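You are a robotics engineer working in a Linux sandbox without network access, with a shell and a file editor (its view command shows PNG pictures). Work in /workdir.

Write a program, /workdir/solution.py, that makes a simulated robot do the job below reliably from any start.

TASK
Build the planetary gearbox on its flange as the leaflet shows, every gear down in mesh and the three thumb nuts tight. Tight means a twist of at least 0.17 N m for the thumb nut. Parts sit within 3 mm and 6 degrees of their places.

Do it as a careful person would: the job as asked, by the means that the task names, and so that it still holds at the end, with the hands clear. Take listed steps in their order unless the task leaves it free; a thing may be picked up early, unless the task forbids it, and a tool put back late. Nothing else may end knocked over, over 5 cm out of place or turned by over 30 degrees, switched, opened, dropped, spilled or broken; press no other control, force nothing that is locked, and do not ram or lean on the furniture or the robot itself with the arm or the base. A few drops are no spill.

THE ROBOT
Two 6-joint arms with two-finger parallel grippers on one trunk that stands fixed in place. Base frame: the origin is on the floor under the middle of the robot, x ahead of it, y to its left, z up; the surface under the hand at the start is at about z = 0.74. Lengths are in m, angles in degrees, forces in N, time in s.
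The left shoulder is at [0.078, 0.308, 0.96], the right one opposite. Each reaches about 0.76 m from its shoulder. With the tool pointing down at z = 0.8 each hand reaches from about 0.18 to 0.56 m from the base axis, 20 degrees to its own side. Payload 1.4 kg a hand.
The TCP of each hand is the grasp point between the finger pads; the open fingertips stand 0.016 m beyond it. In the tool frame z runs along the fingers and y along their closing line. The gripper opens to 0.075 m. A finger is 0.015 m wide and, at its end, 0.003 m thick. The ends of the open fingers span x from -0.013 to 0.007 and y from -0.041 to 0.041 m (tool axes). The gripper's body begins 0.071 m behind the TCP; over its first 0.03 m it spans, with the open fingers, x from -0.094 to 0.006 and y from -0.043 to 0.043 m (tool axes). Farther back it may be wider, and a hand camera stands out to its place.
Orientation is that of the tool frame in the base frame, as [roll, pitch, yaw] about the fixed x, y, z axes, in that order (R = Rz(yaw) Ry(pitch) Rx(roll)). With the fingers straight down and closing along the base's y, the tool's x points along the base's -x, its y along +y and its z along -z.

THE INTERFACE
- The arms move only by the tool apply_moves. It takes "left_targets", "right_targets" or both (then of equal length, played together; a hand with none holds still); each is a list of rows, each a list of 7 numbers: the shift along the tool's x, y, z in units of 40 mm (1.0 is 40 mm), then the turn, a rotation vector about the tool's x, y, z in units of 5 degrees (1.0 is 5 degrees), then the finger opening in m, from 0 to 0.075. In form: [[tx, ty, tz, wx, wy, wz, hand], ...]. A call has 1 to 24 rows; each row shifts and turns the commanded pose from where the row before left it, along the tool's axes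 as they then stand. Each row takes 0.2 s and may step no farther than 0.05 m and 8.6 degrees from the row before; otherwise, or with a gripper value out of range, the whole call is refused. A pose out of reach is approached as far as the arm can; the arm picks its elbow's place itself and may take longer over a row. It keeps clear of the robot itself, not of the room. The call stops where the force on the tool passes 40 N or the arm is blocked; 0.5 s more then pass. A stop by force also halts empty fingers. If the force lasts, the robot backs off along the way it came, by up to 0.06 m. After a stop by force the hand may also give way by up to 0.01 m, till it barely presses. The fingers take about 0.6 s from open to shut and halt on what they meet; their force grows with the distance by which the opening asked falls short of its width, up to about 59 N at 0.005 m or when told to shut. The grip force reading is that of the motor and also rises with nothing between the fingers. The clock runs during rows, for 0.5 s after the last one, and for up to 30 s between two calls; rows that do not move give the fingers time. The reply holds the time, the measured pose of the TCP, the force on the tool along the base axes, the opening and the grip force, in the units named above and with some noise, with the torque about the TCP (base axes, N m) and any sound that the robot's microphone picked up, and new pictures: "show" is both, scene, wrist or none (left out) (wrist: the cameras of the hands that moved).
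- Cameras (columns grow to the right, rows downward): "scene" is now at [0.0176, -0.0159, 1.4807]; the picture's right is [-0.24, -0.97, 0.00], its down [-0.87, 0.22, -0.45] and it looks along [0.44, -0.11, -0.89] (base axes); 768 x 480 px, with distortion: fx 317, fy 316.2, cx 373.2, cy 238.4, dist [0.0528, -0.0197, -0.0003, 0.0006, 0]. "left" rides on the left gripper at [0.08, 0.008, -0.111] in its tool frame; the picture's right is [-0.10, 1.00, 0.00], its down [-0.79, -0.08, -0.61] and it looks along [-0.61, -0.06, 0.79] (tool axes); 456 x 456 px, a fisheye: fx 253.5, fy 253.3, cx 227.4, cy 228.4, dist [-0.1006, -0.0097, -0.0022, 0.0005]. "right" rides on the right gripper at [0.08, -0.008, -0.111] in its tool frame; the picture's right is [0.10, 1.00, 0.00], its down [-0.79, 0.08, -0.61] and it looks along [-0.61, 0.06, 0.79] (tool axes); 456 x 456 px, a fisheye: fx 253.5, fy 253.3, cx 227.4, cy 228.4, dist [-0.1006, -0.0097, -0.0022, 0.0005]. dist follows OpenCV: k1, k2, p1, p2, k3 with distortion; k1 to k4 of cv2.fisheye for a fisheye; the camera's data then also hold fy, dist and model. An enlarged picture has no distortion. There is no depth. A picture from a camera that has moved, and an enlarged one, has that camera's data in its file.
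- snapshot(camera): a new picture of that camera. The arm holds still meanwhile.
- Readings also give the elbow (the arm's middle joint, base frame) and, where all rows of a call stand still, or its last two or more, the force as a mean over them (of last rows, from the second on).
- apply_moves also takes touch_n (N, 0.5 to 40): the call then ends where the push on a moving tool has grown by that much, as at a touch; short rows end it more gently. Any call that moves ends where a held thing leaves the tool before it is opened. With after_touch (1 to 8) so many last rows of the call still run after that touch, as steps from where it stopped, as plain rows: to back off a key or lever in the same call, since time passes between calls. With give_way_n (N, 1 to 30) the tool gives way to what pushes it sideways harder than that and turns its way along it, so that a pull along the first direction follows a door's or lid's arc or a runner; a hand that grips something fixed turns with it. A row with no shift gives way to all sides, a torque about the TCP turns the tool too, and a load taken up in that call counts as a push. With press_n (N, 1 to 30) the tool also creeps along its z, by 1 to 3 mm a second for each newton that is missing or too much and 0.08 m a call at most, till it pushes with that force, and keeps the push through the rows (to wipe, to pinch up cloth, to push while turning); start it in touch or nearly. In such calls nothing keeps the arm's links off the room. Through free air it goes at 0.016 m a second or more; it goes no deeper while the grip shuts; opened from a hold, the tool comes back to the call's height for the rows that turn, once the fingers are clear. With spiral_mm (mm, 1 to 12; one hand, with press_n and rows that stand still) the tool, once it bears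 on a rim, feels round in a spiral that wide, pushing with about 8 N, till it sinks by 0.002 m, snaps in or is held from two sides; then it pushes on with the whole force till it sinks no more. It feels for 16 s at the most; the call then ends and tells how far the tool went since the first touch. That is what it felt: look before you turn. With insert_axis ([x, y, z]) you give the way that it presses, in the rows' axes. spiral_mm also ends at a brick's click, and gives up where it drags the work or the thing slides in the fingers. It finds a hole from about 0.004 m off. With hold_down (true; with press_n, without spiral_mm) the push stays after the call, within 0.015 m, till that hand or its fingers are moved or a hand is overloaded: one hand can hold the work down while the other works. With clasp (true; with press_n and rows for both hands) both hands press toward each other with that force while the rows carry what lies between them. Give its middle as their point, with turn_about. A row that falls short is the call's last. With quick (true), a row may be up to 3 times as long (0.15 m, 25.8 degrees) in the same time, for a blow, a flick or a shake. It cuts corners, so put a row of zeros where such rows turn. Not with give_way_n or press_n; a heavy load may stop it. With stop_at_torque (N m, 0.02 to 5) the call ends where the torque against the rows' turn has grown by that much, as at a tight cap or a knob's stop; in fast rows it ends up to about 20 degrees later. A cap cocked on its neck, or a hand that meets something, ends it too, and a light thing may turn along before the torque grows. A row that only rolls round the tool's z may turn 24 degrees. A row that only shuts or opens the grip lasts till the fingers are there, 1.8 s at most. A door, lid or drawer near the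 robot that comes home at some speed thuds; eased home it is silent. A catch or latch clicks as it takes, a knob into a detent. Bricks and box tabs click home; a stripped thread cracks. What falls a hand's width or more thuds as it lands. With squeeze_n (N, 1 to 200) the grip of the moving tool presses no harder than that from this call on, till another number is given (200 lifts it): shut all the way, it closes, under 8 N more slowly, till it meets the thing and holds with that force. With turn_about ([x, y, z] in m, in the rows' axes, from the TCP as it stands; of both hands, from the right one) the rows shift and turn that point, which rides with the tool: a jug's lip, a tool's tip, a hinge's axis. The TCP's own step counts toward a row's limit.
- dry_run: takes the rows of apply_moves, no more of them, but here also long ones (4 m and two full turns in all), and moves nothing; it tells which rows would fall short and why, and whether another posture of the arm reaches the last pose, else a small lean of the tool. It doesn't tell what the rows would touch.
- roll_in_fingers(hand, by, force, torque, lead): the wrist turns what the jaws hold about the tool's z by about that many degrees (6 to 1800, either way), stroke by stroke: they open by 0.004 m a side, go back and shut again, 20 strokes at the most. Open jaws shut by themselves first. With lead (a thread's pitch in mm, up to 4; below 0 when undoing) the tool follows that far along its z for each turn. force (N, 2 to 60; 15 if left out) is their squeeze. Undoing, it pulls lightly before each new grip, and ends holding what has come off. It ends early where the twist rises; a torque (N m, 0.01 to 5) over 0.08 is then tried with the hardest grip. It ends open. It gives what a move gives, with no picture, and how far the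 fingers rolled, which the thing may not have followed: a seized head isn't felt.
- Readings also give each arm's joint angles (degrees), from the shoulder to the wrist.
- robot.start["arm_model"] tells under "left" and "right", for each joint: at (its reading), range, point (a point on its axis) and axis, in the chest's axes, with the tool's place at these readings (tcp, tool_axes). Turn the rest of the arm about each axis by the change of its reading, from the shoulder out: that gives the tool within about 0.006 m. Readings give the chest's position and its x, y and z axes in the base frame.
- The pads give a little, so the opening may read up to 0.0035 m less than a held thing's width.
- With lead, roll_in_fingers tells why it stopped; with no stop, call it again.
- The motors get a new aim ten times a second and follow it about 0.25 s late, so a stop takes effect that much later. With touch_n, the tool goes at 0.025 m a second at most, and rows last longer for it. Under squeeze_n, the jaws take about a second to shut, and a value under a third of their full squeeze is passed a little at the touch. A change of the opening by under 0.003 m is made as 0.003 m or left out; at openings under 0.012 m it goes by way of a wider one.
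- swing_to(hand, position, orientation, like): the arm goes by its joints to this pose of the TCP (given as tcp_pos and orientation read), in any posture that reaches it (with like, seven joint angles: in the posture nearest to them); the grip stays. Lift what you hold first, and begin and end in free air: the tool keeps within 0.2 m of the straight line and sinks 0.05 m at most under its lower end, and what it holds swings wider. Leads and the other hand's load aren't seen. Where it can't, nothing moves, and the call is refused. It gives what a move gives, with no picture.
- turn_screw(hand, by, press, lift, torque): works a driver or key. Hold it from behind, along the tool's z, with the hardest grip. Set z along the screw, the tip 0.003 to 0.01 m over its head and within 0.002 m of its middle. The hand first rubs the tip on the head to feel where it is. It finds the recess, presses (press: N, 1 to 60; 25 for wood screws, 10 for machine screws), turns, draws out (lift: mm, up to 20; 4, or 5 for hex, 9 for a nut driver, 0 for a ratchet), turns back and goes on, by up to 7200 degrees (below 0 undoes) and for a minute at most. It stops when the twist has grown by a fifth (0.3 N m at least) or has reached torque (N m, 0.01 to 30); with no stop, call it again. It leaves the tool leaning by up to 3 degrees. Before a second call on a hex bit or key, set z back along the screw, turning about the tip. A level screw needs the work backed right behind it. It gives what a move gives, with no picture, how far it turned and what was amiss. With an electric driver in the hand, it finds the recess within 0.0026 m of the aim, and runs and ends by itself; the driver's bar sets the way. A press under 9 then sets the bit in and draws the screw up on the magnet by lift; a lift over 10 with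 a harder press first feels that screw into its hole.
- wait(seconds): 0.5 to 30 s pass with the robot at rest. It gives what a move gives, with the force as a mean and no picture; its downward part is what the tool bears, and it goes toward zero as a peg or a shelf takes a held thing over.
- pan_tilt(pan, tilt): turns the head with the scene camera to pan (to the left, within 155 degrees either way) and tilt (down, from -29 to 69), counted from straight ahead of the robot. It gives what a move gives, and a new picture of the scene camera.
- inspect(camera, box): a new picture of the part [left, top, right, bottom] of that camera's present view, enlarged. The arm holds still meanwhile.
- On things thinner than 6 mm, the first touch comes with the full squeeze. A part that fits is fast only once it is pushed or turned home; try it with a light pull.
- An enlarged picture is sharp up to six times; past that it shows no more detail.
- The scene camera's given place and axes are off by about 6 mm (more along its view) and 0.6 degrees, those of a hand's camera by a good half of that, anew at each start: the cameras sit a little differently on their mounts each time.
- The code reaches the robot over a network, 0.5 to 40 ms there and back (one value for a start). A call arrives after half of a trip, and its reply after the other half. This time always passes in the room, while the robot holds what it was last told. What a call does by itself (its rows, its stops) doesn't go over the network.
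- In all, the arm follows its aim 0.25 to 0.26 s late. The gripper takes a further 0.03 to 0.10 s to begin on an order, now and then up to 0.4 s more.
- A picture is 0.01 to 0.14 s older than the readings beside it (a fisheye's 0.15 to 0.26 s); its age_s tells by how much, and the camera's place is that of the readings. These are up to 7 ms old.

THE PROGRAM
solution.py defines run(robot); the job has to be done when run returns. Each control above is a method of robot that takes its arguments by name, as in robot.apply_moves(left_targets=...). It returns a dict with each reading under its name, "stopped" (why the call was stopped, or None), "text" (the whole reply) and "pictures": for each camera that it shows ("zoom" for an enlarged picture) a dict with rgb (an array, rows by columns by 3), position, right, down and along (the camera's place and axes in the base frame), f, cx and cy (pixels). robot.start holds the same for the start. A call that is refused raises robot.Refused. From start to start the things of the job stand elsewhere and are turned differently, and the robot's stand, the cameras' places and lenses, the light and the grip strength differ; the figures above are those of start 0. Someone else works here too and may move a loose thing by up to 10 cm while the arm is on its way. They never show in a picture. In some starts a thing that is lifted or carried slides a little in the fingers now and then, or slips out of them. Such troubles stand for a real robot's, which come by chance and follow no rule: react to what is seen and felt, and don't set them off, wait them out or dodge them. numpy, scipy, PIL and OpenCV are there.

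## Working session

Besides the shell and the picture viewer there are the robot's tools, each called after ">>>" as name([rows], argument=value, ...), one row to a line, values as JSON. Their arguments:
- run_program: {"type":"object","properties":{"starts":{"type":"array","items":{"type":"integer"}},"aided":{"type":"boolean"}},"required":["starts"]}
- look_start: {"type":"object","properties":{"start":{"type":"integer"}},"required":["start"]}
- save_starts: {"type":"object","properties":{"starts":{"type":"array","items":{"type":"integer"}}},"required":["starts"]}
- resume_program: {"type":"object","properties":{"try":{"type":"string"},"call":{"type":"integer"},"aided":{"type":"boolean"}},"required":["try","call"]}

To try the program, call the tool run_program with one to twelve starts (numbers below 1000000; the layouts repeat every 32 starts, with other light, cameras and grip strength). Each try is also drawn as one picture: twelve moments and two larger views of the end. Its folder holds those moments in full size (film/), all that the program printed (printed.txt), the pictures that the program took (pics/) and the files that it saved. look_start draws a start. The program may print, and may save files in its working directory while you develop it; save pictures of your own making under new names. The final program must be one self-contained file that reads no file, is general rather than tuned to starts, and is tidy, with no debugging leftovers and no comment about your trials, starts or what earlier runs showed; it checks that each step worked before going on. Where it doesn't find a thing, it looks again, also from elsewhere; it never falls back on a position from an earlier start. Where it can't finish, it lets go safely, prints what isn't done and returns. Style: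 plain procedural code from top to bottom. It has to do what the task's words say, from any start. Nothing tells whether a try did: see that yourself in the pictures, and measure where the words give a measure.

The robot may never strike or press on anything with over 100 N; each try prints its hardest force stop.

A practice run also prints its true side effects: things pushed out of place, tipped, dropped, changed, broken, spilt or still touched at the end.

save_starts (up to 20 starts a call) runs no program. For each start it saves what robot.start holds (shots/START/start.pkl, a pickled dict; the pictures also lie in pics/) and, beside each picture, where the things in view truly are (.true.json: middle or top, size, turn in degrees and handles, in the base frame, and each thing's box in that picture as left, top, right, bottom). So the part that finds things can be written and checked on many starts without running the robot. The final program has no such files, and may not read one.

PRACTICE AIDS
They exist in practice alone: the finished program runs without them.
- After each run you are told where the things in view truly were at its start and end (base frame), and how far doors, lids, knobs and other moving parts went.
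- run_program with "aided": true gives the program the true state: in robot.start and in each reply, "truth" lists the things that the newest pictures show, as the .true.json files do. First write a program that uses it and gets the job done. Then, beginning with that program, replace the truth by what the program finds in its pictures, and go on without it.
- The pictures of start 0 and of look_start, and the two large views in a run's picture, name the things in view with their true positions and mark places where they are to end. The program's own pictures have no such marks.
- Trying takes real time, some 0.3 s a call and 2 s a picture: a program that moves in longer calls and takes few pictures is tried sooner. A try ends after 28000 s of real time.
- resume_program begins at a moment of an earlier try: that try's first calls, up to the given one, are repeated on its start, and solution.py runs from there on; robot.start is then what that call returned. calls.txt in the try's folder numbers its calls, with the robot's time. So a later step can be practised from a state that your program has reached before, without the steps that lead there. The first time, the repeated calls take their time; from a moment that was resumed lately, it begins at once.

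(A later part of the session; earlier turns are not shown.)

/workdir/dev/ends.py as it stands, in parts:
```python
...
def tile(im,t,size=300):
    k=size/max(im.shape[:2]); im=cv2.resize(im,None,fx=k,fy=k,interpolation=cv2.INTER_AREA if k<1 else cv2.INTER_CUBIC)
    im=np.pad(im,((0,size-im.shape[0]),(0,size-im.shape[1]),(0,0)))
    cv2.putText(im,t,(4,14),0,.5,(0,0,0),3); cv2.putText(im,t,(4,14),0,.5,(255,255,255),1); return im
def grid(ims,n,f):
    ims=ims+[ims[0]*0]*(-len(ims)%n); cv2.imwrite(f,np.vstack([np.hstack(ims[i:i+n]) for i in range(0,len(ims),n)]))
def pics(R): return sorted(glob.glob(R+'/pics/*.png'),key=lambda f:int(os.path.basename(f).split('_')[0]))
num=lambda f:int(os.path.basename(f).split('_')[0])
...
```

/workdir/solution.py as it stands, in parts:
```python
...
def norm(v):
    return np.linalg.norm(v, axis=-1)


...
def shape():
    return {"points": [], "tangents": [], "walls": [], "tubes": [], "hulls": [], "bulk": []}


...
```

View /tmp/p.png

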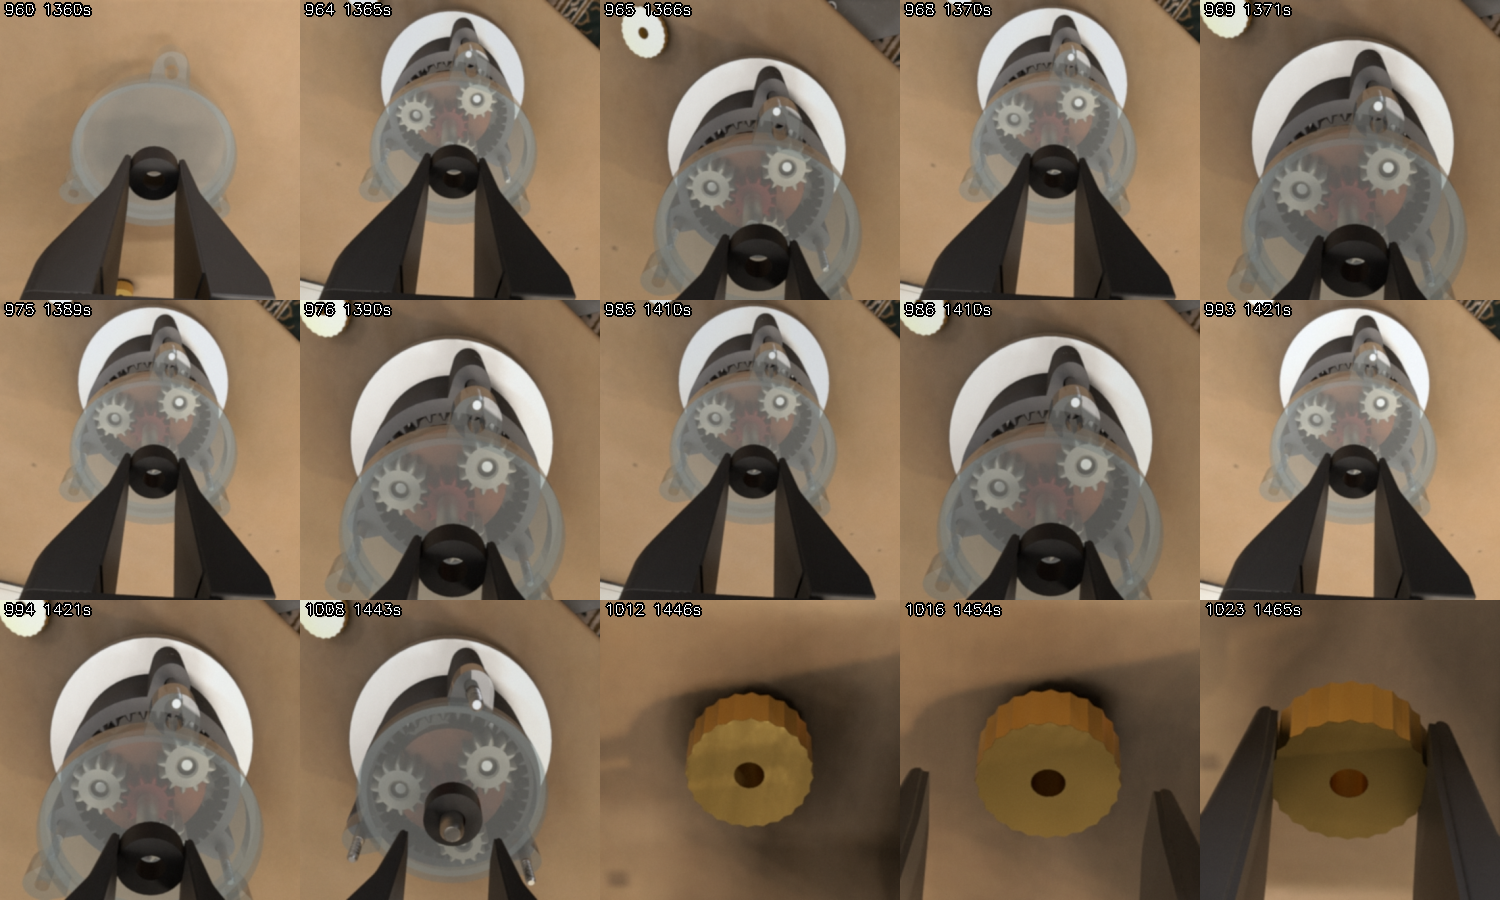

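```bash
cd /workdir && python3 - <<'E'
import sys; sys.path.insert(0,'dev')
from ends import *
ims=[]
for s in range(1000,1012):
    R=f'runs/038_start{s}'; im=cv2.imread(sorted(glob.glob(R+'/film/*'))[-1])
    # find the gearbox: whitest flange blob in the lower table area
    g=im.astype(int); m=((g.min(2)>205)&(np.arange(400)[:,None]>150)&(np.arange(400)[:,None]<300)&(abs(np.arange(640)-320)<150)).astype(np.uint8)
    ys,xs=np.nonzero(m); cx,cy=(int(np.median(xs)),int(np.median(ys))-12) if len(xs) else (320,230)
    ims.append(tile(im[cy-55:cy+55,cx-55:cx+55],str(s),380))
grid(ims,4,'/tmp/q.png')
E
```

```text
(no output)
```

View /tmp/q.png

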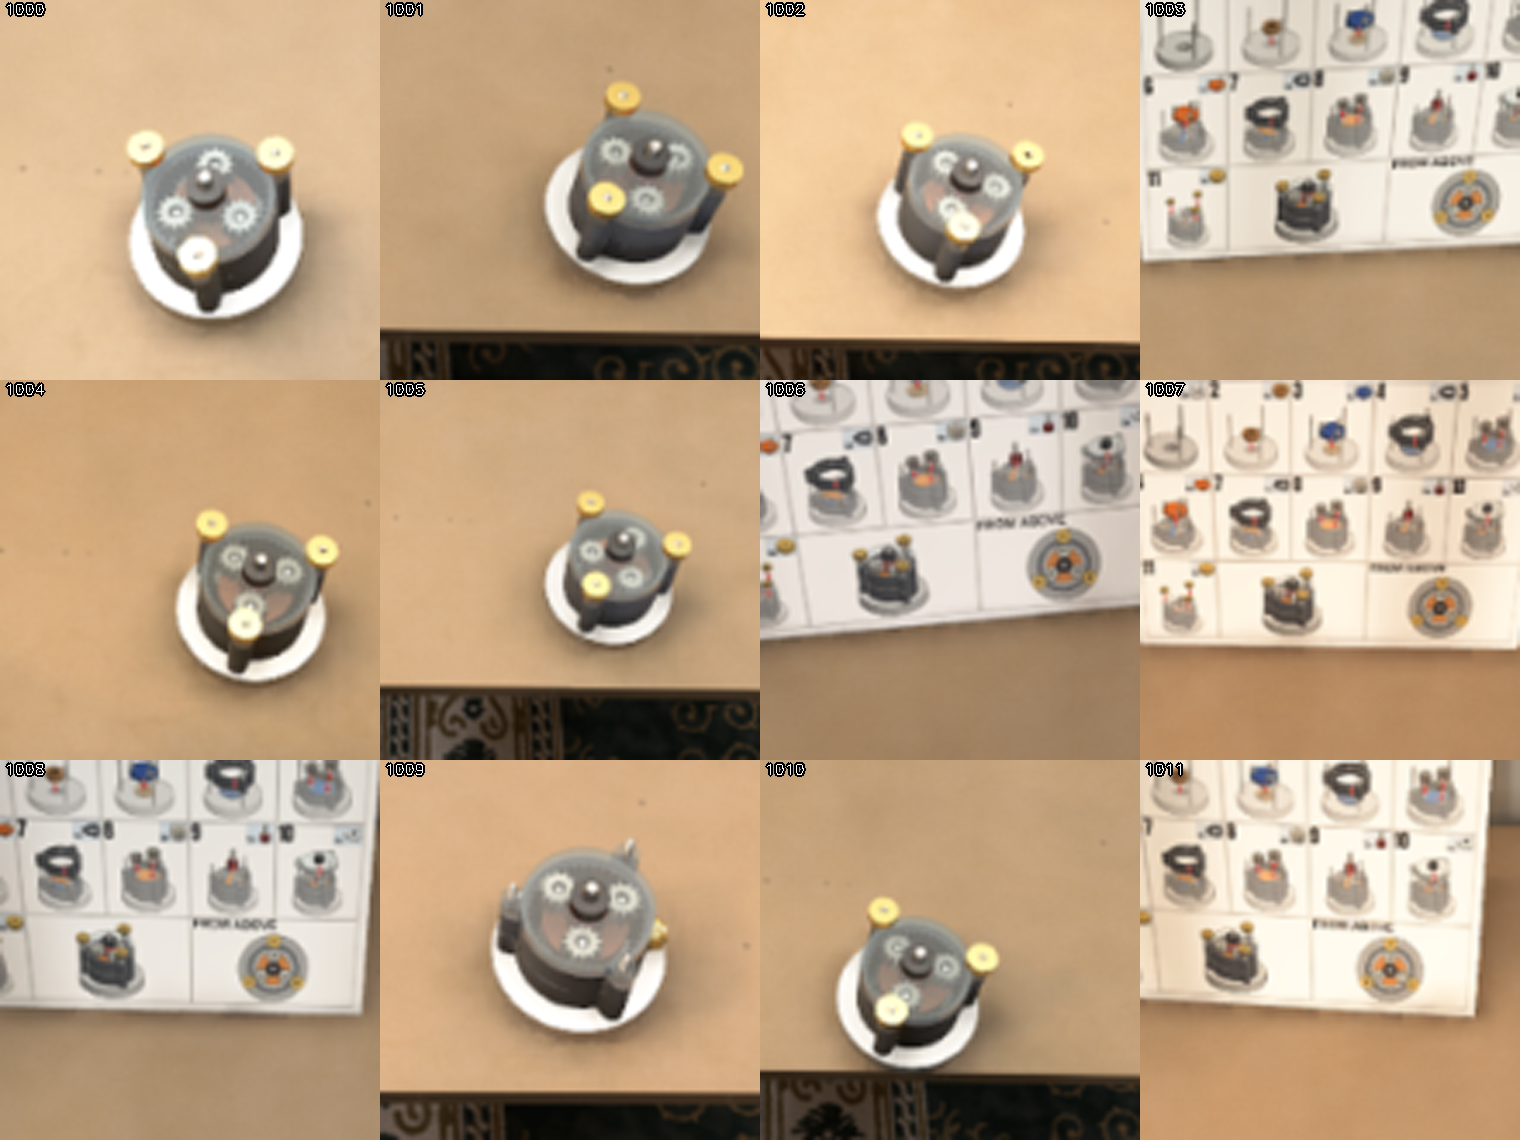

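```bash
cd /workdir && python3 - <<'E'
import sys; sys.path.insert(0,'dev')
from ends import *
ims=[]
for s in (1003,1006,1007,1008,1011):
    R=f'runs/038_start{s}'; im=cv2.imread(sorted(glob.glob(R+'/film/*'))[-1])
    ims.append(tile(im[175:375,220:420],str(s),500))
grid(ims,3,'/tmp/q.png')
R='runs/038_start1009'; calls={int(l.split()[0]):(float(l.split()[1]),l.split()[3]) for l in open(R+'/calls.txt')}
fs=[f for f in pics(R) if num(f) in calls and 1460<calls[num(f)][0]]
hand=[f for f in fs if json.load(open(f[:-4]+'.json'))['position'][2]<1.3][:15]
grid([tile(cv2.imread(f),'%d %.0fs'%(num(f),calls[num(f)][0])) for f in hand],5,'/tmp/p.png')
E
```

```text
(no output)
```

View /tmp/q.png

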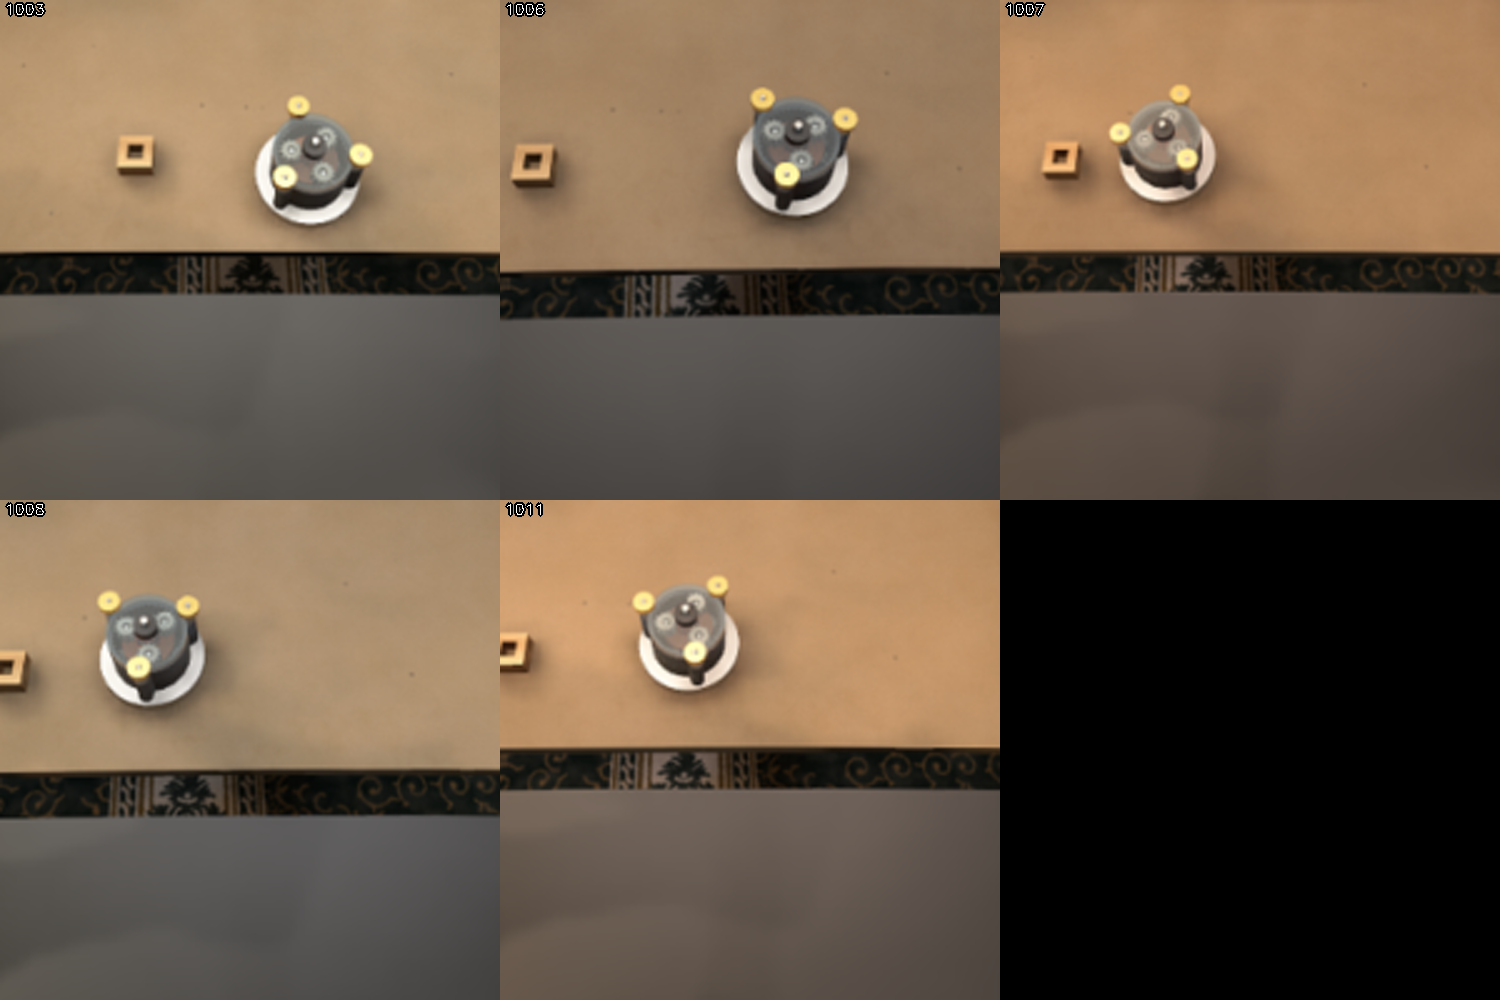

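View /tmp/p.png

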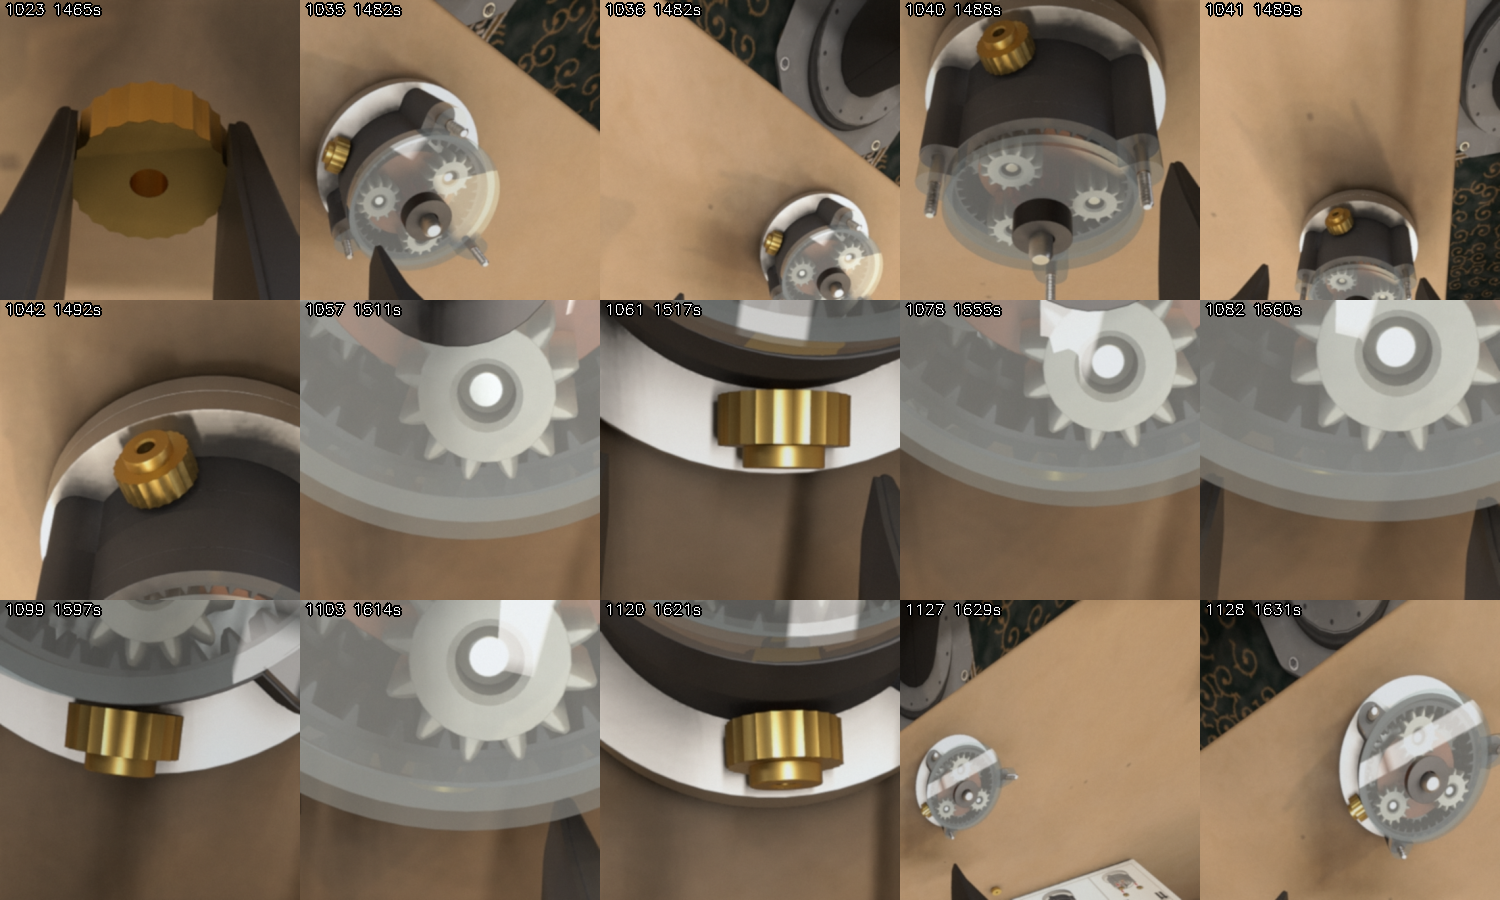

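```bash
cd /workdir && python3 - <<'E'
import sys; sys.path.insert(0,'dev')
from ends import *
ims=[]
for s in [*range(1000,1009),1010,1011]:
    R=f'runs/038_start{s}'; groups=[]
    for f in pics(R)[-60:]:
        j=json.load(open(f[:-4]+'.json')); p=np.array(j['position']); fx=j.get('f',j.get('fx'))
        if p[2]<0.975 and fx>1050:
            if groups and np.linalg.norm(groups[-1][-1][1]-p)<0.02: groups[-1].append((f,p))
            else: groups.append([(f,p)])
    groups=[g for g in groups if len(g)>4]; print(s,[len(g) for g in groups])
    for g in groups[-3:]:
        im=cv2.imread(g[-1][0]); h=im.shape[0]; ims.append(tile(im[h//6:-h//6,h//6:-h//6],'%d:%d'%(s,num(g[-1][0])),165))
grid(ims,9,'/tmp/p.png')
E
cmp solution.py old/final_038.py && cmp solution.py runs/038_start1011/solution.py && echo "solution.py is the tried build"
```

```text
1000 [11, 11, 11]
1001 [11, 11, 11]
1002 [11, 11, 11]
1003 [11, 11, 11]
1004 [8, 11, 10]
1005 [11, 11, 11]
1006 [11, 11, 11]
1007 [11, 11, 11]
1008 [11, 11, 11]
1010 [11, 11, 11]
1011 [11, 11, 11]
solution.py is the tried build
```

View /tmp/p.png

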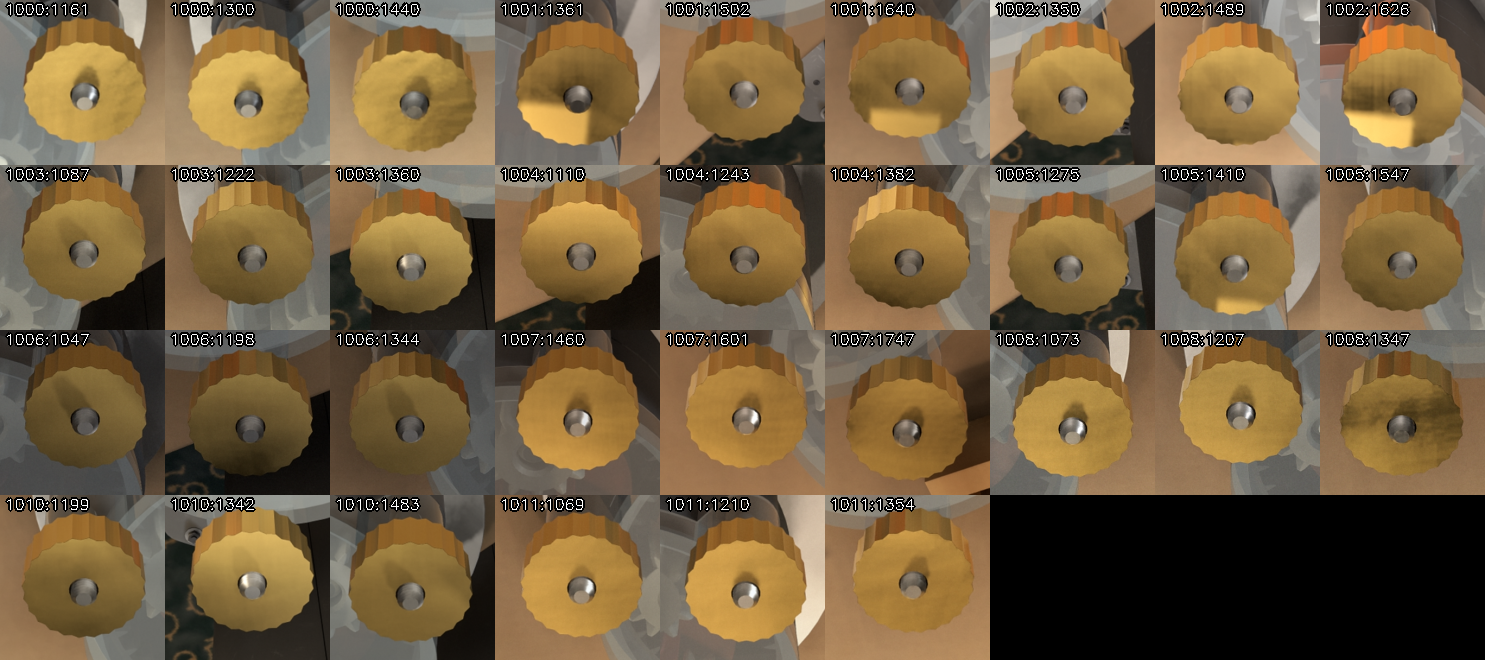

